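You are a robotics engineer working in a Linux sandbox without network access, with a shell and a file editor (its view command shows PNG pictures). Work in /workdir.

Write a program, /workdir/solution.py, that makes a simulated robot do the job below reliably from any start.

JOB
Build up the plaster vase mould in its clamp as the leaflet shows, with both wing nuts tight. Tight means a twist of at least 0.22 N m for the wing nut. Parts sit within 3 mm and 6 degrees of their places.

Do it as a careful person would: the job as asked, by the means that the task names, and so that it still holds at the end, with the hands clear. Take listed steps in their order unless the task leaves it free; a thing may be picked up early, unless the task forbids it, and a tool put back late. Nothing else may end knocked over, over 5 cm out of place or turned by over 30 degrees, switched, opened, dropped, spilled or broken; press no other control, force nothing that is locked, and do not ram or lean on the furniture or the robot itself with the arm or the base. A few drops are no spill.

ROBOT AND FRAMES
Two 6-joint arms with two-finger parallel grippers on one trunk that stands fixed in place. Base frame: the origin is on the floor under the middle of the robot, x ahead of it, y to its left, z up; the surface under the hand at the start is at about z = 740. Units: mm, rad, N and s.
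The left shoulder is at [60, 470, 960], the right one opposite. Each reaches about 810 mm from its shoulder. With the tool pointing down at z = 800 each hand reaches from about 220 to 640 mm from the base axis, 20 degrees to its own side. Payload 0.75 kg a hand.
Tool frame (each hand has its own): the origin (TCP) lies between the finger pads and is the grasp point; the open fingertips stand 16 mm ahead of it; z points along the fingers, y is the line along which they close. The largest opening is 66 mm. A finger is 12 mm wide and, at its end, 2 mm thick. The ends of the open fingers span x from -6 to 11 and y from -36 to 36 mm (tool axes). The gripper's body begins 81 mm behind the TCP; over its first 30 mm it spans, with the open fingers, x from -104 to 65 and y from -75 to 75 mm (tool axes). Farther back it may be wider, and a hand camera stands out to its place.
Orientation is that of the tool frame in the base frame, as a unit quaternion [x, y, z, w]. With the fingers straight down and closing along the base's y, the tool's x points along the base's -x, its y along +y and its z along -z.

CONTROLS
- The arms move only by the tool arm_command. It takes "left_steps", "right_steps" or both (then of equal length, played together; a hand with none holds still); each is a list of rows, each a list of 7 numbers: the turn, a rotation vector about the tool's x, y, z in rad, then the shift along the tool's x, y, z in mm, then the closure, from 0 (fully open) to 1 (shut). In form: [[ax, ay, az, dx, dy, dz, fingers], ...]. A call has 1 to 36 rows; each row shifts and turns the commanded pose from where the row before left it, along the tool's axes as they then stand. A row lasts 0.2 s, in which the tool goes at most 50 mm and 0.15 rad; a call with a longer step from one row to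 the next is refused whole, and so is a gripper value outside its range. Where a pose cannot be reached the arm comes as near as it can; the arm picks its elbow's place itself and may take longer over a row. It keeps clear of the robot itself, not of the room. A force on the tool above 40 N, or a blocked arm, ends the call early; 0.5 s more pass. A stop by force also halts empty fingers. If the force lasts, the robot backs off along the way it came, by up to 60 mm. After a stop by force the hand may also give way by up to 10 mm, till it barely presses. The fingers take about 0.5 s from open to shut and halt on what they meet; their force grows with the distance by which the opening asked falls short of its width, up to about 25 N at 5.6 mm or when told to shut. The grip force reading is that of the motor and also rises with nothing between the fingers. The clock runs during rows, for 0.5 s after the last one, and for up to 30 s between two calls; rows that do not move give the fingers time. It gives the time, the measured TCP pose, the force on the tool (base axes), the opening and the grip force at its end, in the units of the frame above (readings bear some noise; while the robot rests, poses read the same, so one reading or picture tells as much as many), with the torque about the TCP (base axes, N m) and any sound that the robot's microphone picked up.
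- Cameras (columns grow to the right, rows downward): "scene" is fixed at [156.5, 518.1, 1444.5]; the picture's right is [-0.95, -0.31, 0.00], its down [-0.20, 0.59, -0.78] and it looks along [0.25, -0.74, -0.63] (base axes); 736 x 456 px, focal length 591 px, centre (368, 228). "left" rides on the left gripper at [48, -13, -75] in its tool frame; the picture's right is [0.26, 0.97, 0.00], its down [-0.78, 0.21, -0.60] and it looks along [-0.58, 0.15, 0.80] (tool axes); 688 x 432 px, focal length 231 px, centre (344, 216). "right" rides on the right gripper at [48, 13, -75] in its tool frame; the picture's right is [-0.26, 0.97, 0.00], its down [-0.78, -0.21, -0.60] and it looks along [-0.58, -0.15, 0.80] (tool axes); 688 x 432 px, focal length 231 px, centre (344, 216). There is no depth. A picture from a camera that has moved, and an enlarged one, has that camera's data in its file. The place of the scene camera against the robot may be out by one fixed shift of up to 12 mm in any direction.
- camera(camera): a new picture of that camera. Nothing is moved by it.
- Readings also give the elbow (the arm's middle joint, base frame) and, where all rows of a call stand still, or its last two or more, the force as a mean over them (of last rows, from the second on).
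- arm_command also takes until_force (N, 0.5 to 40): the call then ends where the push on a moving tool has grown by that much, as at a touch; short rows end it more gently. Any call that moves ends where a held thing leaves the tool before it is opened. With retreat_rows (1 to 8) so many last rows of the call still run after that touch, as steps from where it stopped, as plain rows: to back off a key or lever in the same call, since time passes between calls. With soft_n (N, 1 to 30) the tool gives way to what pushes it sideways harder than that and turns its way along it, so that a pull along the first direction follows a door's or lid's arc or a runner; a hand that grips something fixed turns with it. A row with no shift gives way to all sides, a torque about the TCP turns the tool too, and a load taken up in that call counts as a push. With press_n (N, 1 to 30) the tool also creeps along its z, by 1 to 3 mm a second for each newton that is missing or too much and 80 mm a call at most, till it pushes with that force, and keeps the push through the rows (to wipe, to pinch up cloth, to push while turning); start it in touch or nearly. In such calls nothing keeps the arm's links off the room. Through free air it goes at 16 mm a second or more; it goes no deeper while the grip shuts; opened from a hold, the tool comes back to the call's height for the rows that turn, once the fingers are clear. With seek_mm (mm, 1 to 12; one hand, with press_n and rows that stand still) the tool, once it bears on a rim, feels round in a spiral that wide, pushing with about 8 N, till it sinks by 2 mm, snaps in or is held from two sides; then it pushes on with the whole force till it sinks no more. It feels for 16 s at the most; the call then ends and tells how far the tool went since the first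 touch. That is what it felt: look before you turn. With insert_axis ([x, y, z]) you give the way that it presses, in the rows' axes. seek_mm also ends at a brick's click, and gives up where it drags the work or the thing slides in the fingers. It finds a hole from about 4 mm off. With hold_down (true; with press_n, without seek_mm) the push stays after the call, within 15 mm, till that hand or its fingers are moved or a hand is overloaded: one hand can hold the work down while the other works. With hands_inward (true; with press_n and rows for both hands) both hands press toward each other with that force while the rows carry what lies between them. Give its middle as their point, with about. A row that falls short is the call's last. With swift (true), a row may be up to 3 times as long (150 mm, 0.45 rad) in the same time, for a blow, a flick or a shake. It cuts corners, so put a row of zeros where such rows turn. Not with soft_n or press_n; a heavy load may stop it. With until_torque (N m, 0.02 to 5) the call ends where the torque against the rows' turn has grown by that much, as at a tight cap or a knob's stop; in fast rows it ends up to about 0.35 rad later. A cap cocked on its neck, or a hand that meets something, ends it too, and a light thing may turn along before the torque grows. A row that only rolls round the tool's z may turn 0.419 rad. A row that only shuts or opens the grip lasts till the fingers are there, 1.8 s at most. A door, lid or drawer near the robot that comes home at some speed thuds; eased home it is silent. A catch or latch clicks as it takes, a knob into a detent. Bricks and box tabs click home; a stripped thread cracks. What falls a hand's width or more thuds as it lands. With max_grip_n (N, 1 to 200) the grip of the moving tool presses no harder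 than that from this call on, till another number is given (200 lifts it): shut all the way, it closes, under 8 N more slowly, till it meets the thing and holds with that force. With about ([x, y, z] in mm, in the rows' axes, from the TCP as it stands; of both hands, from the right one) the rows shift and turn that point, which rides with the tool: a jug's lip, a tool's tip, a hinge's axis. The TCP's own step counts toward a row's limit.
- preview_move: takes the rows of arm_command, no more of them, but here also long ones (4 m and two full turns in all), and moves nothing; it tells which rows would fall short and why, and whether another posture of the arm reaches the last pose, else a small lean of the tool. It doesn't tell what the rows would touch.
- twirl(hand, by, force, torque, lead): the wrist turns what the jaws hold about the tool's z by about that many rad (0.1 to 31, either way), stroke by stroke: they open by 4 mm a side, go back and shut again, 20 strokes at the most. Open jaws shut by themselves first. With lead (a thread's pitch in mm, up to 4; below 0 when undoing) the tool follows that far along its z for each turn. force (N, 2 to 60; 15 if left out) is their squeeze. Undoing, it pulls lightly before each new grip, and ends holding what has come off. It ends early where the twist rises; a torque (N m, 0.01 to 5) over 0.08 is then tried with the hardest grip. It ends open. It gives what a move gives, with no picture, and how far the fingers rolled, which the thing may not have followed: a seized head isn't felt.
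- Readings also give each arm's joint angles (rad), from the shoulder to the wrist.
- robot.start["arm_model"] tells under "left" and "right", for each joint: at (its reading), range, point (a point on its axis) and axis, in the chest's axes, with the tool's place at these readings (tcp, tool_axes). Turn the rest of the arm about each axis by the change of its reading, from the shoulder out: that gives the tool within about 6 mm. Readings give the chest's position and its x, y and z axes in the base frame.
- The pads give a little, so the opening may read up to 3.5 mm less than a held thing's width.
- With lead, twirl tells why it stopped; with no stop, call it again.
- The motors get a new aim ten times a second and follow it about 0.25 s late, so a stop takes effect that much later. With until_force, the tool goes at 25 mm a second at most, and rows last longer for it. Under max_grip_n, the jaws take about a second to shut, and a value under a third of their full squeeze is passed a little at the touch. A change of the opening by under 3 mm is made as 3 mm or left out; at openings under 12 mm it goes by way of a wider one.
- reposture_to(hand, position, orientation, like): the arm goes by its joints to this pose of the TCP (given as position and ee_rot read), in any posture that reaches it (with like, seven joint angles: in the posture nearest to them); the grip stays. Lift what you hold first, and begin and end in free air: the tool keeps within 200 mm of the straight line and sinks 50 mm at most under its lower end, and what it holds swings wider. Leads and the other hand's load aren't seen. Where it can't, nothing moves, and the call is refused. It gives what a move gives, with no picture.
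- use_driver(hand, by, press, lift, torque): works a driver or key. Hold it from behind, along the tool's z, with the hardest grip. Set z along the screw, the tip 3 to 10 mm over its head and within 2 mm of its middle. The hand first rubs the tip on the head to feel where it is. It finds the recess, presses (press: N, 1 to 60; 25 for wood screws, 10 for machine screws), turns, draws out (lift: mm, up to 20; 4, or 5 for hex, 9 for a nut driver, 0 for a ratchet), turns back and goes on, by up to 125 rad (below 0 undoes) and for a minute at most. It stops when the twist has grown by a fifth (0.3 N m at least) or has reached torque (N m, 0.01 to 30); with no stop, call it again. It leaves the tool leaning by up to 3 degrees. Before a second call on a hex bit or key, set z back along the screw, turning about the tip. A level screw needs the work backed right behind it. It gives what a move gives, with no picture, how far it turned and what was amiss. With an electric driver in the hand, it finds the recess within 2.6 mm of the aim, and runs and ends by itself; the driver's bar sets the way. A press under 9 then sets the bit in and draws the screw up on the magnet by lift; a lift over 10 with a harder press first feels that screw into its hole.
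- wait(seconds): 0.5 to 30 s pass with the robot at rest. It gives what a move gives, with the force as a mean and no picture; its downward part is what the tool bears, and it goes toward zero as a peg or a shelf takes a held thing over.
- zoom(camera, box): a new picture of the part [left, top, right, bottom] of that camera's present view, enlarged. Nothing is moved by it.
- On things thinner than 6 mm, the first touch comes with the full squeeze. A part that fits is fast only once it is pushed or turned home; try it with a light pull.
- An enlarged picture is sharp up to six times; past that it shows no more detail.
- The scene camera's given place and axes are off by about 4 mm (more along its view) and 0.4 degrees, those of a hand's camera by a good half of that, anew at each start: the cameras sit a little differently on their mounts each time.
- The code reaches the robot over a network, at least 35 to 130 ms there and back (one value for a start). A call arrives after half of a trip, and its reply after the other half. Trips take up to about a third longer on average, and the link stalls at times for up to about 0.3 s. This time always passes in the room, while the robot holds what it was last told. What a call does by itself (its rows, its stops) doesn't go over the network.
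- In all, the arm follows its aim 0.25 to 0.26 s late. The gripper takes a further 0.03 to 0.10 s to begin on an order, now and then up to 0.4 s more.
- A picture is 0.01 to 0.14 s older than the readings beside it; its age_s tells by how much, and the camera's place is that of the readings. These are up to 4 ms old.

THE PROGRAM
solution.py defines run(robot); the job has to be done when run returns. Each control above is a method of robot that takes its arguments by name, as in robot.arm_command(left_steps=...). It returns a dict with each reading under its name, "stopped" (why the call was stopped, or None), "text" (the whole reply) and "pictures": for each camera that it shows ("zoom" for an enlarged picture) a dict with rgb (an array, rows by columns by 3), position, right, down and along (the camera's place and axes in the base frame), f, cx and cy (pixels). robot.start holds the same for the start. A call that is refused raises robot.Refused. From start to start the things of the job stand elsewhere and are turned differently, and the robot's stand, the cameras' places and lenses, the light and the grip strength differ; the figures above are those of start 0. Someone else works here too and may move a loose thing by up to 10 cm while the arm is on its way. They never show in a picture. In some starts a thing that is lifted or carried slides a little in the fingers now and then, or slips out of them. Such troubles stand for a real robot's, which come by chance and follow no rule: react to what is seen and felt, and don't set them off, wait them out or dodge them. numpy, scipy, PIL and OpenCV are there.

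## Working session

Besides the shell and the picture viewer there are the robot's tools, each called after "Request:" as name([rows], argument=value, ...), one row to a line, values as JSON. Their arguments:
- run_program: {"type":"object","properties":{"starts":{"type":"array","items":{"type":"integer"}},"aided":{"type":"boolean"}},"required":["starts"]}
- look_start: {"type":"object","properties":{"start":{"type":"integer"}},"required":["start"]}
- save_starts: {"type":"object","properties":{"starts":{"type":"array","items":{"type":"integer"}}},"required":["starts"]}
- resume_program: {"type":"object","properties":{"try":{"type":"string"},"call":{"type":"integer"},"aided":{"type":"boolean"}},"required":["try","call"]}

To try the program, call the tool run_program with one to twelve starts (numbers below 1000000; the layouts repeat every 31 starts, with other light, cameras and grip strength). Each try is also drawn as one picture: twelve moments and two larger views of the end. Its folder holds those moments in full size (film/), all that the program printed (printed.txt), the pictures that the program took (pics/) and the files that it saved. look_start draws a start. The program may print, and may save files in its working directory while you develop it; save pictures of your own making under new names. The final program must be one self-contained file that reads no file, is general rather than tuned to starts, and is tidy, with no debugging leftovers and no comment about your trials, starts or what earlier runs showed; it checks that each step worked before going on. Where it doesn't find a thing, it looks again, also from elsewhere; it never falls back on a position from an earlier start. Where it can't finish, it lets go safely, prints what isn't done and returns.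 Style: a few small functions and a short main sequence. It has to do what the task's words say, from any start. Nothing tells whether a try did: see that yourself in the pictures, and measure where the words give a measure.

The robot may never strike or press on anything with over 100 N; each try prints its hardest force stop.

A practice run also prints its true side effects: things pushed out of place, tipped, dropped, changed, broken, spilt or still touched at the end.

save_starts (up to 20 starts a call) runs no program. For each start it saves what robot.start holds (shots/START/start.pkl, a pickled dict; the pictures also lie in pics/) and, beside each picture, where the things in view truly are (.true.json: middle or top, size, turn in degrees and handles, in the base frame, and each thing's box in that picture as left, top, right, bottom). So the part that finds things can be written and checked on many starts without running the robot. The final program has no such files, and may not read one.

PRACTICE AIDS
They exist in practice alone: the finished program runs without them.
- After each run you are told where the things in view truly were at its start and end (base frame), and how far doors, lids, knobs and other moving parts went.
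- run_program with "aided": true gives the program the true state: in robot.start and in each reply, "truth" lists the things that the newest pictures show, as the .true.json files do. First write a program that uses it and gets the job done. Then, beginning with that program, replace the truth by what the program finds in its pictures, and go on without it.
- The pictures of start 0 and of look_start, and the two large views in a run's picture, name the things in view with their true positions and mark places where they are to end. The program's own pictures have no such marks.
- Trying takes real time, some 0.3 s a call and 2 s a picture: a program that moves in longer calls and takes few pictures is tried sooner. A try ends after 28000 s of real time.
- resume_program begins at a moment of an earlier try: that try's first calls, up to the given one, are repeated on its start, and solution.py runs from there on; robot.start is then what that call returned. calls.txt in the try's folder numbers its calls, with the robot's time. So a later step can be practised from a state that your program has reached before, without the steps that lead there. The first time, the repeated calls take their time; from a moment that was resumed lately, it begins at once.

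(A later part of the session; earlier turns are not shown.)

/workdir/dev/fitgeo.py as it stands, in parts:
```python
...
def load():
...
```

```bash
cd /workdir; cat dev/vis0.py dev/geo0.py
```

```text
import numpy as np, cv2, pickle, json
from scipy.spatial.transform import Rotation as Rot
from scipy.spatial import ConvexHull
from scipy.optimize import least_squares

def pose(p=(0,0,0), R=np.eye(3)):
    T=np.eye(4); T[:3,:3]=R; T[:3,3]=p; return T
def flat(x,y,z,yaw): return pose((x,y,z), Rot.from_euler('z',yaw).as_matrix())
def tw(v): return pose(v[:3], Rot.from_rotvec(v[3:6]).as_matrix())
def app(T,X): return X @ T[:3,:3].T + T[:3,3]
inv=np.linalg.inv

def rect(x0,x1,y0,y1,z): return np.array([[x0,y0,z],[x1,y0,z],[x1,y1,z],[x0,y1,z]],float)
def box(a,b,z): return rect(-a,a,-b,b,z)
def ring(r,z,x=0,y=0,n=32,a0=0,a1=2*np.pi,end=False):
    a=np.linspace(a0,a1,n,endpoint=end); return np.c_[x+r*np.cos(a),y+r*np.sin(a),np.full(n,z)]

class Shape:
    def __init__(s): s.seg=[]; s.nrm=[]; s.sol=[]
    def line(s,P,closed=True):
        P=np.array(P,float); Q=np.roll(P,-1,0)
        for a,b in list(zip(P,Q))[:None if closed else -1]:
            s.seg.append((a,b)); s.nrm.append(np.zeros((2,3)))
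    def solid(s,*rings):
        s.sol.append(np.vstack(rings))
    def loft(s,lo,hi,edges='lhs',solid=True):
        if solid: s.solid(lo,hi)
        if 'l' in edges: s.line(lo)
        if 'h' in edges: s.line(hi)
        n=np.cross(np.roll(lo,-1,0)-lo,hi-lo)
        for i in range(len(lo)):
            if 's' in edges or 'r' in edges:
                s.seg.append((lo[i],hi[i])); s.nrm.append(np.array([n[i-1],n[i]]) if 'r' in edges else np.zeros((2,3)))
    def done(s,step=2.0,counts=None,hull=True):
        S=np.array(s.seg); L=np.linalg.norm(S[:,1]-S[:,0],axis=1)
        s.counts=np.maximum(1,np.round(L/step)).astype(int) if counts is None else counts
        idx=np.repeat(np.arange(len(S)),s.counts); t=np.concatenate([(np.arange(c)+.5)/c for c in s.counts])
        s.X=S[idx,0]+t[:,None]*(S[idx,1]-S[idx,0]); s.D=((S[:,1]-S[:,0])/np.maximum(L,1e-9)[:,None])[idx]; s.N=np.array(s.nrm)[idx]; s.idx=idx
        if hull: s.planes=[np.unique(ConvexHull(P).equations.round(5),axis=0) for P in s.sol]
        return s
    def hidden(s,X,eye):
        out=np.zeros(len(X),bool)
        for E in s.planes:
            a=X@E[:,:3].T+E[:,3]+0.15; b=E[:,:3]@eye+E[:,3]+0.15
            with np.errstate(divide='ignore',invalid='ignore'): t=a/(a-b)
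            enter=np.where(a>0,np.where(b>0,2,t),0).max(1); leave=np.where((a<=0)&(b>0),t,1).min(1)
            out|=enter<leave
        return out
    def visible(s,eye):
        f=np.einsum('nij,nj->ni',s.N,eye-s.X)
        return (f[:,0]*f[:,1]<=0)&~s.hidden(s.X,eye)

class View:
    def __init__(s,pic):
        R=np.array([pic['right'],pic['down'],pic['along']]).T
        s.T=pose(pic['position'],Rot.from_matrix(R).as_matrix()); s.f=pic['f']; s.c=np.array([pic['cx'],pic['cy']])-.5
        s.rgb=np.asarray(pic['rgb']); s.img=np.sqrt(cv2.GaussianBlur(s.rgb.astype(np.float32),(0,0),0.7)+4)*16
        s.free=np.ones(s.rgb.shape[:2],bool)
    def px(s,Xc): return s.f*Xc[:,:2]/Xc[:,2:]+s.c

def edges(view,shape,M,reach,others=(),thr=2.0):
    """M: object in camera. returns idx, normal, matched pixel, weight"""
    eye=inv(M)[:3,3]; ok=shape.visible(eye); Xc=app(M,shape.X); ok&=Xc[:,2]>20
    for sh,M2 in others:
        ok&=~sh.hidden(app(inv(M2),Xc),inv(M2)[:3,3])
    uv=view.px(Xc); H,W=view.free.shape
    ok&=(uv[:,0]>3)&(uv[:,0]<W-4)&(uv[:,1]>3)&(uv[:,1]<H-4)
    i=np.where(ok)[0]; i=i[view.free[uv[i,1].astype(int),uv[i,0].astype(int)]]
    if len(i)==0: return i,np.zeros((0,2)),np.zeros((0,2)),np.zeros(0)
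    uv=uv[i]; t=view.px(app(M,shape.X[i]+.1*shape.D[i]))-uv; t/=np.linalg.norm(t,axis=1)[:,None]+1e-9; n=t[:,::-1]*[1,-1]
    k=np.arange(-reach-1.5,reach+1.6,.5); prof=0
    for o in (-1.5,0,1.5):
        P=(uv[:,None]+k[None,:,None]*n[:,None]+o*t[:,None]).astype(np.float32)
        prof=prof+cv2.remap(view.img,P[...,0],P[...,1],cv2.INTER_LINEAR,borderMode=cv2.BORDER_REPLICATE)/3
    g=np.linalg.norm(prof[:,2:]-prof[:,:-2],axis=2)/3**.5; k=k[1:-1]
    pk=(g[:,1:-1]>=g[:,2:])&(g[:,1:-1]>g[:,:-2])&(g[:,1:-1]>thr)
    sc=pk*np.sqrt(np.minimum(g[:,1:-1],25))*np.exp(-.5*(k[1:-1]/(.6*reach))**2)
    j=sc.argmax(1)+1; r=np.arange(len(j)); a,b,c=g[r,j-1],g[r,j],g[r,j+1]
    off=k[j]+.5*np.clip(.5*(a-c)/np.minimum(a-2*b+c,-1e-6),-1,1)
    return i,n,uv+off[:,None]*n,(sc.max(1)>0)*np.sqrt(np.minimum(b,12)/12)

def draw(view,items,scale=1,img=None):
    im=cv2.resize(view.rgb,None,fx=scale,fy=scale,interpolation=cv2.INTER_CUBIC) if img is None else img
    for sh,M in items:
        ok=sh.visible(inv(M)[:3,3]); Xc=app(M,sh.X); ok&=Xc[:,2]>10
        for s2,M2 in items:
            if s2 is not sh or M2 is not M: ok&=~s2.hidden(app(inv(M2),Xc),inv(M2)[:3,3])
        for u in (view.px(Xc[ok])+.5)*scale-.5:
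            if abs(u).max()<5000: cv2.circle(im,(int(u[0]*8),int(u[1]*8)),6,(255,0,0),-1,cv2.LINE_AA,3)
    return im
from vis0 import *
P0=dict(
 f_h=20,f_ri=47,f_rh=28,f_rc=2.0,f_rcz=3.0,f_br=18,f_bc=1.5,
 h_sh=42,h_ux=41.5,h_uy=37.5,h_kz=60,h_tx=38,h_ty=34,h_nr=17,h_kx=33,h_kw=4,h_gw=4.5,h_gd=4.5,h_br=19,
 b_y=41.5,b_x=45.5,b_w=3.5,b_lw=7,
 c_z=5,c_ri=19,c_rs=15,c_rb=11,c_r=27,
 r_hx=80,r_hr=5,r_cr=15,
 k_x=100,k_y=65,k_h=18,k_ox=66,k_oy=50,k_fh=26,k_ix=59,k_iy=43,k_rx=80,k_rr=4,k_top=165,k_n0=135,k_n1=143,k_nr=7.5,k_sx=88,k_sy=53,k_sr=4.5,k_n2=24.5,
 n_r=8.5,n_h=12,n_hr=4,n_t=2,n_x1=7,n_z1=2,n_x2=17,n_z2=10,n_x3=19.5,n_z3=18,n_x4=17,n_z4=21,n_x5=11,n_z5=19,n_x6=6,n_z6=12,
)
def foot(p):
    s=Shape(); s.loft(box(56,40,0),box(56,40,p['f_h']),'ls')
    for g in (1,-1):
        prof=[(56,p['f_h']),(56,p['f_rh']),(p['f_ri']+p['f_rc'],p['f_rh']),(p['f_ri'],p['f_rh']-p['f_rcz']),(p['f_ri'],p['f_h'])]
        a,b=[np.array([[g*x,y,z] for x,z in prof]) for y in (-40,40)]
        s.solid(a,b); s.line(a,False); s.line(b,False)
        for i in range(1,5): s.line([a[i],b[i]],False)
        s.line([[-p['f_ri'],g*40,p['f_h']],[p['f_ri'],g*40,p['f_h']]],False)
    s.loft(ring(p['f_br'],p['f_h']),ring(p['f_br'],29-p['f_bc']),'lhr')
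    return s
def half(p):
    s=Shape(); ux,uy,tx,ty,sh,kz=[p[k] for k in ('h_ux','h_uy','h_tx','h_ty','h_sh','h_kz')]
    lv=[rect(-44,44,0,40,0),rect(-44,44,0,40,sh),rect(-ux,ux,0,uy,sh),rect(-ux,ux,0,uy,kz),rect(-tx,tx,0,ty,80)]
    s.solid(lv[0],lv[1]); s.solid(*lv[2:])
    for r in (lv[0],lv[1]): s.line(r[[1,2,3,0]],False)
    for a,b in ((0,1),(2,3),(3,4)):
        for i in range(4): s.line([lv[a][i],lv[b][i]],False)
    top=np.vstack([lv[4][[1,2,3,0]],[[-36.5,0,80],[-32.5,4,80],[-28.5,0,80]],ring(p['h_nr'],79,n=17,a0=np.pi,a1=0,end=True),[[28.8,0,80],[32.5,-3.7,80],[36.2,0,80]]])
    s.line(top)
    s.line([[44,0,0],[36.2,0,0],[32.5,-3.7,0],[28.8,0,0],[p['h_br'],0,0]],False); s.line([[-p['h_br'],0,0],[-28.5,0,0]],False)
    s.line([[32.5,-3.7,0],[32.5,-3.7,80]],False)
    return s
def band(p):
    s=Shape(); x,y,w,l=p['b_x'],p['b_y'],p['b_w'],p['b_lw']
    s.loft(box(x,y,0),box(x,y,16),solid=False); s.loft(box(x-w,y-w,0),box(x-w,y-w,16),'lh',solid=False)
    for g in (1,-1):
        s.solid(rect(-x,x,g*y,g*(y-w),0),rect(-x,x,g*y,g*(y-w),16)); s.solid(rect(g*x,g*(x-w),-y,y,0),rect(g*x,g*(x-w),-y,y,16))
        s.loft(rect(-l,l,g*(y-1),g*61,0),rect(-l,l,g*(y-1),g*61,16))
    return s
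def collar(p):
    s=Shape(); s.loft(ring(p['c_r'],p['c_z'],n=48),ring(p['c_r'],29,n=48),'lhr'); s.line(ring(p['c_ri'],29)); s.loft(ring(p['c_rs'],0),ring(p['c_rs'],p['c_z']),'lr')
    return s
def bar(p):
    s=Shape(); s.loft(box(100,23,0),box(100,23,14)); s.line(ring(p['r_cr'],14))
    for g in (1,-1): s.line(ring(p['r_hr'],14,g*p['r_hx'],n=16))
    return s
def clamp(p):
    s=Shape(); h=p['k_h']; s.loft(box(p['k_x'],p['k_y'],0),box(p['k_x'],p['k_y'],h))
    s.loft(box(p['k_ox'],p['k_oy'],h),box(p['k_ox'],p['k_oy'],p['k_fh'])); s.line(box(p['k_ix'],p['k_iy'],p['k_fh']))
    for g in (1,-1):
        x=g*p['k_rx']
        s.loft(ring(p['k_rr'],p['k_n2'],x,n=16),ring(p['k_rr'],p['k_n0'],x,n=16),'r')
        s.loft(ring(p['k_rr']*.93,p['k_n1'],x,n=16),ring(p['k_rr']*.93,p['k_top'],x,n=16),'hr')
        s.loft(ring(p['k_nr'],p['k_n0'],x,n=6),ring(p['k_nr'],p['k_n1'],x,n=6),'lhr')
        s.loft(ring(p['k_nr'],h,x,n=6),ring(p['k_nr'],p['k_n2'],x,n=6),'lhr')
        for k in (1,-1): s.line(ring(p['k_sr'],h+1,g*p['k_sx'],k*p['k_sy'],n=12))
    return s
def nut(p):
    s=Shape(); s.loft(ring(p['n_r'],0),ring(p['n_r'],p['n_h']),'lhr')
    for z in (0,p['n_h']): s.line(ring(p['n_hr'],z,n=12))
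    for g in (1,-1):
        a,b=[np.array([[g*p['n_x%d'%i],y,p['n_z%d'%i]] for i in range(1,7)]) for y in (-p['n_t'],p['n_t'])]
        s.loft(a,b,'lhr')
    return s
MAKE={'plaster foot piece':foot,'plaster mould half':half,'mould band':band,'plaster pouring collar':collar,'clamp bar':bar,'wing nut':nut,'clamp':clamp}
def true_pose(t):
    x,y,z=t['centre']; T=flat(x,y,740,np.radians(t['yaw']))
    if t['name']=='plaster mould half': T=T@pose((0,-18,0))
    if t['name']=='wing nut': T=T@pose((0,10.5,8.5),Rot.from_euler('x',90,degrees=True).as_matrix())
    return T
```

View /workdir/start0/pics/000_scene.png

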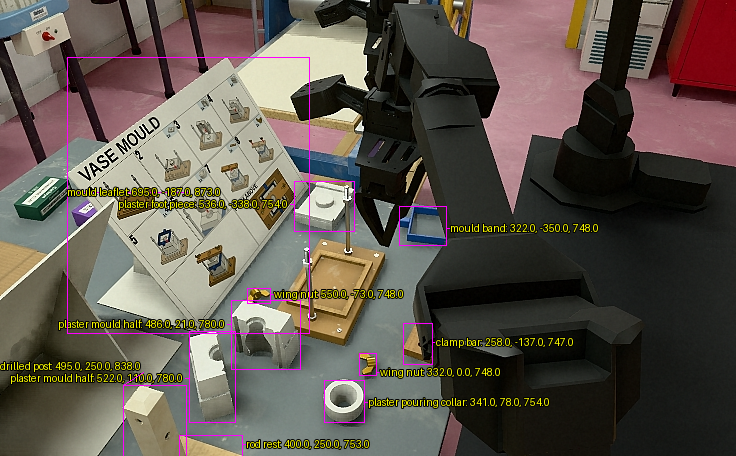

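```bash
cd /workdir; cat dev/fitgeo.py; echo ------; cat dev/e4.py; echo -----; cat dev/e5.py; echo ----; cat dev/mont.py; python3 -c "
import pickle
g=pickle.load(open('dev/geo.pkl','rb'))
print(type(g)); 
print({k:round(float(v),1) for k,v in g[0].items()} if not isinstance(g,dict) else g.keys())
h=pickle.load(open('dev/hand.pkl','rb')); print(h)
"; ls runs/007_start0/pics | head -40
```

```text
from geo0 import *
from PIL import Image
import os
np.set_printoptions(precision=2,suppress=True,linewidth=200)
def bp(v,u,z,C=np.eye(4)):
    T=C@v.T; d=T[:3,:3]@np.r_[(np.array(u)-v.c)/v.f,1]; return T[:3,3]+d*(z-T[2,3])/d[2]
def jac(view,Tc,Xw,n):
    """d residual / d world point"""
    Xc=app(inv(Tc),Xw); z=Xc[:,2]
    g=np.c_[n*view.f/z[:,None],-(n*Xc[:,:2]).sum(1)*view.f/z**2]
    return g@Tc[:3,:3].T, Xc
def load():
    S=[]
    for st,extra in ((0,1),(2,0),(8,1),(13,0),(4,2)):
        if extra!=2:
            L=pickle.load(open(f'/workdir/runs/007_start{st}/log.pkl','rb')); pics=L['scene'][1:]; truth=L['truth']
        if extra:
            Z=pickle.load(open(f'/workdir/runs/005_start{st}/z.pkl','rb'))
            if extra==2: pics=[]; truth=[t for t,_ in Z]
            pics=pics+[p for _,p in Z]
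        objs=[dict(name=t['name'],T=true_pose(t),T0=true_pose(t),sig=0.3) for t in truth if t['name'] in MAKE]
        S.append(dict(st=st,views=[View(p) for p in pics],objs=objs,C=np.eye(4)))
    return S
def coarse(s,sh):
    best=[]
    G=[]
    for v in s['views']:
        g=cv2.GaussianBlur(v.img,(0,0),2); gx=cv2.Sobel(g,cv2.CV_32F,1,0); gy=cv2.Sobel(g,cv2.CV_32F,0,1)
        U=[];N=[]
        for o in s['objs']:
            M=inv(v.T)@o['T']; i,n,_,_=edges(v,sh[o['name']],M,3); U.append(v.px(app(M,sh[o['name']].X[i]))); N.append(n)
        G.append((gx,gy,np.vstack(U),np.vstack(N),v))
    for a in np.arange(-.025,.025,.001):
        for b in np.arange(-.025,.025,.001):
            t=0
            for gx,gy,U,N,v in G:
                u=(U[::3]+v.f*np.array([a,b])).astype(int); u=np.clip(u,0,[735,455]); n=N[::3]
                t+=np.minimum(np.linalg.norm(gx[u[:,1],u[:,0]]*n[:,:1]+gy[u[:,1],u[:,0]]*n[:,1:],axis=1),60).sum()
            best.append((t,a,b))
    _,a,b=max(best); T=s['views'][0].T
    s['C']=T@tw([0,0,0,b,-a,0])@inv(T)
def step(S,P,free,reach):
    sh={k:f(P).done(1.5) for k,f in MAKE.items()}
    dX={}
    for k,f in MAKE.items():
        dX[k]={}
        for j,name in enumerate(free):
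            d=(f({**P,name:P[name]+.01}).done(counts=sh[k].counts,hull=False).X-sh[k].X)/.01
            if abs(d).max()>0: dX[k][j]=d
    n=len(free)
    for s in S:
        s['i']=n; n+=6
        for o in s['objs']: o['i']=n; n+=6
    H=np.eye(n)*1e-6; b=np.zeros(n); H[range(len(free)),range(len(free))]+=1; res=[]
    for s in S:
        for v in s['views']:
            Tc=s['C']@v.T
            for o in s['objs']:
                k=o['name']; M=inv(Tc)@o['T']; mm=M[2,3]/v.f
                others=[(sh[q['name']],inv(Tc)@q['T']) for q in s['objs'] if q is not o]
                i,nn,u,w=edges(v,sh[k],M,max(2,int(reach/mm)),others)
                if len(i)<5: continue
                Xw=app(o['T'],sh[k].X[i]); g,Xc=jac(v,Tc,Xw,nn); r=((u-v.px(Xc))*nn).sum(1)
                w=w/(1+(r*mm/(reach*.3))**2)**2; res+=list((r*mm)[w>.1])
                J=np.zeros((len(i),n))
                J[:,s['i']:s['i']+6]=-np.c_[g,np.cross(Xw-[450,0,760],g)]
                J[:,o['i']:o['i']+6]=np.c_[g,np.cross(Xw-o['T'][:3,3],g)]
                for j,d in dX[k].items(): J[:,j]=(g*(d[i]@o['T'][:3,:3].T)).sum(1)
                H+=J.T@(J*w[:,None])*.3; b+=J.T@(w*r)*.3
        for o in s['objs']:
            e=np.r_[o['T0'][:3,3]-o['T'][:3,3],Rot.from_matrix(o['T0'][:3,:3]@o['T'][:3,:3].T).as_rotvec()]
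            sg=o['sig']; W=1/np.array([sg,sg,.02,1e-4,1e-4,sg/57])**2
            if o['name']=='wing nut': W=1/np.array([1,1,.3,.03,.03,.02])**2
            ii=np.arange(6)+o['i']; H[ii,ii]+=W; b[ii]+=W*e
    d=np.linalg.solve(H,b)
    for j,name in enumerate(free): P[name]+=d[j]
    O=pose((450,0,760))
    for s in S:
        s['C']=O@tw(d[s['i']:s['i']+6])@inv(O)@s['C']
        for o in s['objs']:
            e=d[o['i']:o['i']+6]; o['T']=pose(o['T'][:3,3]+e[:3],Rot.from_rotvec(e[3:]).as_matrix()@o['T'][:3,:3])
    print(reach,len(res),np.std(res))
    return sh
def show(S,sh,sel,out,cols=2):
    ims=[]
    for a,k in sel:
        s=S[a]; v=s['views'][k]; ims.append(draw(v,[(sh[o['name']],inv(s['C']@v.T)@o['T']) for o in s['objs']]))
    Image.fromarray(np.vstack([np.hstack(ims[i:i+cols]) for i in range(0,len(ims),cols)])).save(out)
def save(S,P): pickle.dump(([(s['C'],s['objs']) for s in S],P),open('/workdir/dev/geo.pkl','wb'))
def restore():
    S=load(); A,P=pickle.load(open('/workdir/dev/geo.pkl','rb'))
    for s,(C,o) in zip(S,A): s['C']=C; s['objs']=o
    return S,P
if __name__=='__main__':
    S=load(); P=dict(P0); sh={k:f(P).done() for k,f in MAKE.items()}
    for s in S: coarse(s,sh)
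    for r in (4,4,3): step(S,P,[],r)
    free=[k for k in P if k[0] in 'fhbcr']
    for r in (3,3,2,2,1.5,1.5,1,1): sh=step(S,P,free,r)
    print({k:round(float(P[k]),2) for k in free})
    save(S,P)
    clicks={0:[(368,198),(508,229),(407,432)],1:[(980-736,216),(1111-736,185),(1200-736,368),(1051-736,409)],2:[(329,652-456),(479,675-456),(235,884-456)],3:[(977-736,654-456),(1108-736,632-456),(1193-736,823-456),(1044-736,852-456)]}
    for a,c in clicks.items():
        print([bp(S[a]['views'][0],u,759,S[a]['C']) for u in c])
    show(S,sh,[(4,0),(4,2),(4,3),(4,7),(0,9),(0,13)],'/tmp/a.png')
------
def run(robot):
    import time
    t0=time.time()
    R = Arm(robot, 'right'); L = Arm(robot, 'left')
    T = robot.start['truth']
    rr_ = [t for t in T if t['name']=='drilled post'][0]['centre']
    C = np.array([rr_[0]-45, rr_[1]-395, 760.0])
    rl = L.rows([200, 700, 1100], down(40)); rr = R.rows([200, -700, 1100], down(-40))
    n = max(len(rl), len(rr)); z=[[0]*7]
    robot.arm_command(left_steps=rl+z*(n-len(rl)), right_steps=rr+z*(n-len(rr)))
    r = robot.camera(camera='scene')
    pic = r['pictures']['scene']
    out = {'truth': T, 'start': {k:v for k,v in robot.start.items() if k!='pictures'}, 'scene':[pic], 'hand':[]}
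    out['scene'].append(zoom_at(robot, 'scene', proj(pic, C+[0,0,50]), 2.7, 736, 456)['pictures']['zoom'])
    for t in T:
        if t['name'].startswith(('plaster','mould band','clamp')):
            out['scene'].append(zoom_at(robot, 'scene', proj(pic, t['centre']), 4.5, 736, 456)['pictures']['zoom'])
    rng = np.random.default_rng(int(C[0]+C[1]+1000))
    for A, sg in ((R,-1),(L,1)):
        K = Kin(robot.start, A.side)
        k = 0
        while k < 14:
            yaw = rng.uniform(-100,100); pitch = rng.choice([0,0,rng.uniform(-20,35)])
            p = np.array([rng.uniform(260,560), rng.uniform(-330,250), rng.uniform(960,1020)])
            Rm = down(yaw, pitch)
            if np.hypot(p[0]-60, p[1]-sg*470) > 680: continue
            if p[1] > rr_[1]-280 and p[0] > rr_[0]-40: continue
            c = p + Rm @ [48, -13*sg, -75]
            d = Rm.T @ (C-c)
            rt = np.array([0.26*sg,0.97,0]); dn = np.array([-0.78,0.21*sg,-0.6]); al=np.array([-0.58,0.15*sg,0.8])
            u, v = 231*(d@rt)/(d@al), 231*(d@dn)/(d@al)
            if not (abs(u)<200 and -150<v<-90): continue
            r = A.go(p, Rm, step=45, hold=1)
            r = robot.camera(camera=A.side)
            out['hand'].append((A.side, A.cp, A.cR, {k:v for k,v in r.items() if k not in ('truth',)}))
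            k += 1
        A.go([200, 700*sg, 1100], down(40*sg), step=45)
    pickle.dump(out, open('log.pkl','wb'))
    print('real', time.time()-t0)
-----
def run(robot):
    R = Arm(robot, 'right'); L = Arm(robot, 'left')
    L.go([250, 450, 1100], down(0))
    pic = robot.start['pictures']['scene']
    c = np.array(pic['position']); p=np.array([420,-200,1000.])
    a = np.degrees(np.arctan2(*(p-c)[[1,0]]))
    out=[]
    for yaw in (a-90, a):
        for g in (0,1):
            r=R.go(p, down(yaw), g=g, hold=4)
            z=zoom_at(robot,'scene',proj(pic,p+[0,0,60]),2.2 if g==0 else 6,736,456) if g==0 else zoom_at(robot,'scene',proj(pic,p+[0,0,20]),5,736,456)
            z2=zoom_at(robot,'scene',proj(pic,p+[0,0,20]),5,736,456)
            out.append((R.p,R.R,R.w,z['pictures']['zoom'],z2['pictures']['zoom']))
    fing=[]
    for A in (R,L):
        A.go([400,-150,1000] if A is R else [400,100,1000], down(0,20), g=0)
        for g in (0,.3,.6,.85,1):
            r=A.go(A.cp,g=g,hold=3)
            fing.append((A.side,A.p,A.R,A.w,robot.camera(camera=A.side)['pictures'][A.side],robot.zoom(camera=A.side,box=[229,100,459,244])['pictures']['zoom']))
            print(g,A.w,r[A.side+'_finger_force'])
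        A.go([250,-350,1100] if A is R else [250,350,1100], down(0), g=0)
    pickle.dump((out,fing),open('log.pkl','wb'))
----
import sys
from PIL import Image, ImageDraw
def mont(files, out, cols=2, scale=1.0, rot=False):
    ims=[Image.open(f).convert('RGB') for f in files]
    w=int(max(i.width for i in ims)*scale); h=int(max(i.height for i in ims)*scale)
    rows=(len(ims)+cols-1)//cols
    W=Image.new('RGB',(w*cols,h*rows))
    for k,i in enumerate(ims):
        if rot: i=i.rotate(180)
        i=i.resize((int(i.width*scale),int(i.height*scale)),Image.LANCZOS)
        ImageDraw.Draw(i).text((3,3),files[k].split('/')[-1],fill=(255,255,0))
        W.paste(i,((k%cols)*w,(k//cols)*h))
    W.save(out)
if __name__=='__main__':
    a=sys.argv[1:]
    rot=False
    if a[0]=='-r': rot=True; a=a[1:]
    mont(a[3:],a[0],int(a[1]),float(a[2]),rot)
<class 'tuple'>
000_left.json
000_left.png
000_right.json
000_right.png
000_scene.json
000_scene.png
003_scene.json
003_scene.png
004_zoom.json
004_zoom.png
005_zoom.json
005_zoom.png
006_zoom.json
006_zoom.png
007_zoom.json
007_zoom.png
008_zoom.json
008_zoom.png
009_zoom.json
009_zoom.png
010_zoom.json
010_zoom.png
013_right.json
013_right.png
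016_right.json
016_right.png
018_right.json
018_right.png
020_right.json
020_right.png
023_right.json
023_right.png
026_right.json
026_right.png
028_right.json
028_right.png
031_right.json
031_right.png
033_right.json
033_right.pngTraceback (most recent call last):
  File "<string>", line 5, in <module>
    print({k:round(float(v),1) for k,v in g[0].items()} if not isinstance(g,dict) else g.keys())
                                          ^^^^^^^^^^
AttributeError: 'list' object has no attribute 'items'
```

```bash
cd /workdir; python3 -c "
import pickle,numpy as np
L=pickle.load(open('dev/lay.pkl','rb'))
for s,(c,T) in L.items():
    print(s,np.round(c), ' | '.join('%s %d,%d,%d'%(t['name'].split()[-1][:5],t['centre'][0],t['centre'][1],t['yaw']) for t in T if t['name'] in ('plaster foot piece','plaster mould half','mould band','plaster pouring collar','clamp bar','wing nut')))
print(L[0][1])
s=pickle.load(open('shots/0/start.pkl','rb')); print(s['arm_model'])
"
```

```text
0 [ 440. -130.] piece 536,-338,-92 | half 522,110,-50 | half 486,21,177 | band 322,-350,98 | colla 341,78,76 | bar 258,-137,-95 | nut 332,0,118 | nut 550,-73,-128
1 [490. -80.] piece 546,-284,92 | half 568,117,34 | half 447,111,126 | band 353,-256,-116 | colla 328,111,-86 | bar 330,-45,-84 | nut 577,-83,-152 | nut 328,177,-124
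2 [440. -30.] piece 558,-212,-85 | half 517,87,-19 | half 408,211,-46 | band 328,-201,-118 | colla 513,216,38 | bar 305,9,-116 | nut 553,-20,-162 | nut 405,119,50
3 [490. -80.] piece 553,-277,-102 | half 548,121,-98 | half 465,127,103 | band 340,-315,19 | colla 303,187,4 | bar 317,-76,-87 | nut 311,128,9 | nut 383,6,59
4 [440. -30.] piece 475,-231,-108 | half 472,143,57 | half 374,211,92 | band 312,-245,-96 | colla 555,240,178 | bar 253,58,-85 | nut 388,119,-155 | nut 299,-102,115
5 [440. -30.] piece 518,-220,-3 | half 534,228,15 | half 355,188,144 | band 302,-197,-19 | colla 551,124,136 | bar 295,17,86 | nut 271,228,117 | nut 546,16,-123
6 [490. -80.] piece 565,-282,-29 | half 385,-100,-97 | half 458,117,118 | band 360,-263,-149 | colla 332,184,-161 | bar 309,-67,-94 | nut 622,86,-74 | nut 573,-71,-6
7 [490.  70.] piece 580,-95,96 | half 538,260,175 | half 341,312,-46 | band 419,-123,99 | colla 397,55,67 | bar 311,100,-91 | nut 429,250,-31 | nut 386,199,-12
8 [490. -80.] piece 517,-268,-8 | half 591,111,144 | half 383,50,86 | band 335,-303,89 | colla 381,-125,122 | bar 304,-109,-90 | nut 594,-169,-162 | nut 429,-303,-93
9 [440.  20.] piece 509,-202,83 | half 515,197,-39 | half 524,287,3 | band 301,-195,69 | colla 360,208,-23 | bar 266,0,-92 | nut 331,129,4 | nut 335,282,126
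10 [490.  20.] piece 567,-197,-106 | half 566,163,149 | half 451,273,124 | band 396,-195,100 | colla 318,186,-75 | bar 330,6,-105 | nut 367,273,74 | nut 417,126,51
11 [440. -30.] piece 500,-226,-127 | half 444,186,-54 | half 535,-44,76 | band 343,-219,94 | colla 306,157,11 | bar 255,-26,-84 | nut 302,229,74 | nut 244,-253,-103
12 [490. -80.] piece 524,-260,-89 | half 496,165,21 | half 403,105,86 | band 385,-285,-73 | colla 304,157,105 | bar 358,-78,-93 | nut 621,-192,-83 | nut 581,-129,-82
13 [440. -30.] piece 508,-225,72 | half 580,16,-96 | half 414,200,-82 | band 345,-203,-97 | colla 295,161,57 | bar 296,-16,-104 | nut 587,-118,173 | nut 362,-296,153
14 [440. -80.] piece 477,-275,160 | half 480,195,-179 | half 425,109,66 | band 280,-277,-176 | colla 326,109,-157 | bar 306,-68,-106 | nut 562,-86,104 | nut 514,82,144
15 [490.  20.] piece 536,-151,-25 | half 516,210,60 | half 388,188,-25 | band 343,-164,-87 | colla 378,288,-114 | bar 302,11,-83 | nut 306,-244,0 | nut 301,166,-2
16 [440.  70.] piece 523,-118,98 | half 470,284,147 | half 515,196,176 | band 319,-112,23 | colla 282,277,3 | bar 276,85,-90 | nut 338,45,168 | nut 564,-1,112
17 [ 540. -130.] piece 627,-331,-51 | half 668,120,-96 | half 531,124,-73 | band 476,-299,-97 | colla 430,131,-170 | bar 383,-100,68 | nut 401,49,-84 | nut 365,-259,-52
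18 [ 440. -130.] piece 473,-347,-180 | half 539,79,140 | half 398,50,-85 | band 292,-297,-83 | colla 559,-119,-9 | bar 258,-58,-97 | nut 308,-200,60 | nut 334,110,-108
19 [490.  20.] piece 547,-163,-14 | half 562,140,-27 | half 530,254,-118 | band 330,-159,179 | colla 334,275,5 | bar 356,102,-104 | nut 361,-42,141 | nut 437,-204,-126
[{'name': 'plaster foot piece', 'centre': [536.0, -338.0, 754.0], 'size': [112.0, 80.0, 29.0], 'yaw': -92.0, 'tilt': 0, 'foot_top_z': [740.0, 769.0], 'box': [294, 156, 363, 208]}, {'name': 'plaster mould half', 'centre': [522.0, 110.0, 780.0], 'size': [88.0, 44.0, 80.0], 'yaw': -50.0, 'tilt': 0, 'foot_top_z': [740.0, 820.0], 'box': [595, 83, 688, 162]}, {'name': 'plaster mould half', 'centre': [486.0, 21.0, 780.0], 'size': [88.0, 44.0, 80.0], 'yaw': 177.0, 'tilt': 0, 'foot_top_z': [740.0, 820.0], 'box': [529, 70, 633, 156]}, {'name': 'mould band', 'centre': [322.0, -350.0, 748.0], 'size': [91.0, 122.0, 16.0], 'yaw': 98.0, 'tilt': 0, 'foot_top_z': [740.0, 756.0], 'box': [229, 0, 322, 98]}, {'name': 'plaster pouring collar', 'centre': [341.0, 78.0, 754.0], 'size': [54.0, 54.0, 29.0], 'yaw': 76.0, 'tilt': 0, 'foot_top_z': [740.0, 769.0]}, {'name': 'clamp bar', 'centre': [258.0, -137.0, 747.0], 'size': [200.0, 46.0, 14.0], 'yaw': -95.0, 'tilt': 0, 'foot_top_z': [740.0, 754.0]}, {'name': 'wing nut', 'centre': [332.0, 0.0, 748.0], 'size': [39.0, 17.0, 21.0], 'yaw': 118.0, 'tilt': 90, 'foot_top_z': [740.0, 757.0]}, {'name': 'wing nut', 'centre': [550.0, -73.0, 748.0], 'size': [39.0, 17.0, 21.0], 'yaw': -128.0, 'tilt': 90, 'foot_top_z': [740.0, 757.0]}, {'name': 'firing rod', 'centre': [355.0, 211.0, 763.0], 'size': [140.0, 5.0, 5.0], 'yaw': 0.0, 'tilt': 15, 'foot_top_z': [760.0, 766.0]}, {'name': 'drilled post', 'centre': [495.0, 250.0, 838.0], 'size':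 [30.0, 30.0, 178.0], 'yaw': -90.0, 'tilt': 0, 'foot_top_z': [749.0, 927.0]}, {'name': 'firing rod', 'centre': [355.0, 251.0, 763.0], 'size': [140.0, 5.0, 5.0], 'yaw': 0.0, 'tilt': 15, 'foot_top_z': [760.0, 766.0]}, {'name': 'mould leaflet', 'centre': [695.0, -187.0, 873.0], 'size': [420.0, 193.0, 265.0], 'yaw': -91.0, 'tilt': 0, 'foot_top_z': [740.0, 1005.0], 'box': [312, 192, 591, 380]}, {'name': 'firing rod', 'centre': [355.0, 291.0, 763.0], 'size': [140.0, 5.0, 5.0], 'yaw': 0.0, 'tilt': 15, 'foot_top_z': [760.0, 766.0]}, {'name': 'rod rest', 'centre': [400.0, 250.0, 753.0], 'size': [120.0, 260.0, 27.0], 'yaw': -90.0, 'tilt': 0, 'foot_top_z': [740.0, 767.0]}]
{'left': {'at': [1.0828, 0.49498, 0.0, 0.85067, 0.00017, 1.8113, 1.08106], 'range': [[-3.05433, 3.05433], [-1.81514, 1.22173], [0.0, 0.0], [0.03491, 3.10669], [-3.05433, 3.05433], [-1.8326, 2.19911], [-3.05433, 3.05433]], 'point': [[60.0, 470.0, -48.0], [60.0, 470.0, 0.0], [60.0, 470.0, 0.0], [151.4, 297.8, 235.7], [242.8, 125.6, 280.4], [288.4, 39.5, 302.7], [287.7, 40.9, 198.0]], 'axis': [[0.0, 0.0, -1.0], [0.8833, 0.4688, 0.0], [0.0, 0.0, 0.0], [0.8833, 0.4688, 0.0], [-0.4569, 0.861, -0.2233], [0.8833, 0.4687, -0.0002], [0.0074, -0.0134, 0.9999]], 'slides': [False, False, False, False, False, False, False], 'tcp': [287.1, 42.2, 103.0], 'tool_axes': [[-1.0, 0.001, 0.0066], [0.0011, 0.9999, 0.0134], [-0.0066, 0.0134, -0.9999]]}, 'right': {'at': [0.60598, 0.08517, 0.0, 1.48475, 0.00262, 1.58301, 0.60249], 'range': [[-3.05433, 3.05433], [-1.81514, 1.22173], [0.0, 0.0], [0.03491, 3.10669], [-3.05433, 3.05433], [-1.8326, 2.19911], [-3.05433, 3.05433]], 'point': [[60.0, -470.0, -48.1], [60.0, -470.0, 0.0], [60.0, -470.0, 0.0], [129.7, -421.7, 293.8], [294.1, -307.8, 294.0], [376.3, -250.8, 294.1], [375.2, -251.3, 189.4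]], 'axis': [[0.0, 0.0, 1.0], [-0.5695, 0.822, 0.0], [0.0, 0.0, 0.0], [-0.5695, 0.822, 0.0], [0.822, 0.5695, 0.0008], [-0.5695, 0.822, 0.0026], [-0.0108, -0.0043, -0.9999]], 'slides': [False, False, False, False, False, False, False], 'tcp': [374.3, -251.7, 94.4], 'tool_axes': [[-0.9999, -0.0027, 0.01], [-0.0027, 1.0, -0.0043], [-0.01, -0.0043, -0.9999]]}}
```

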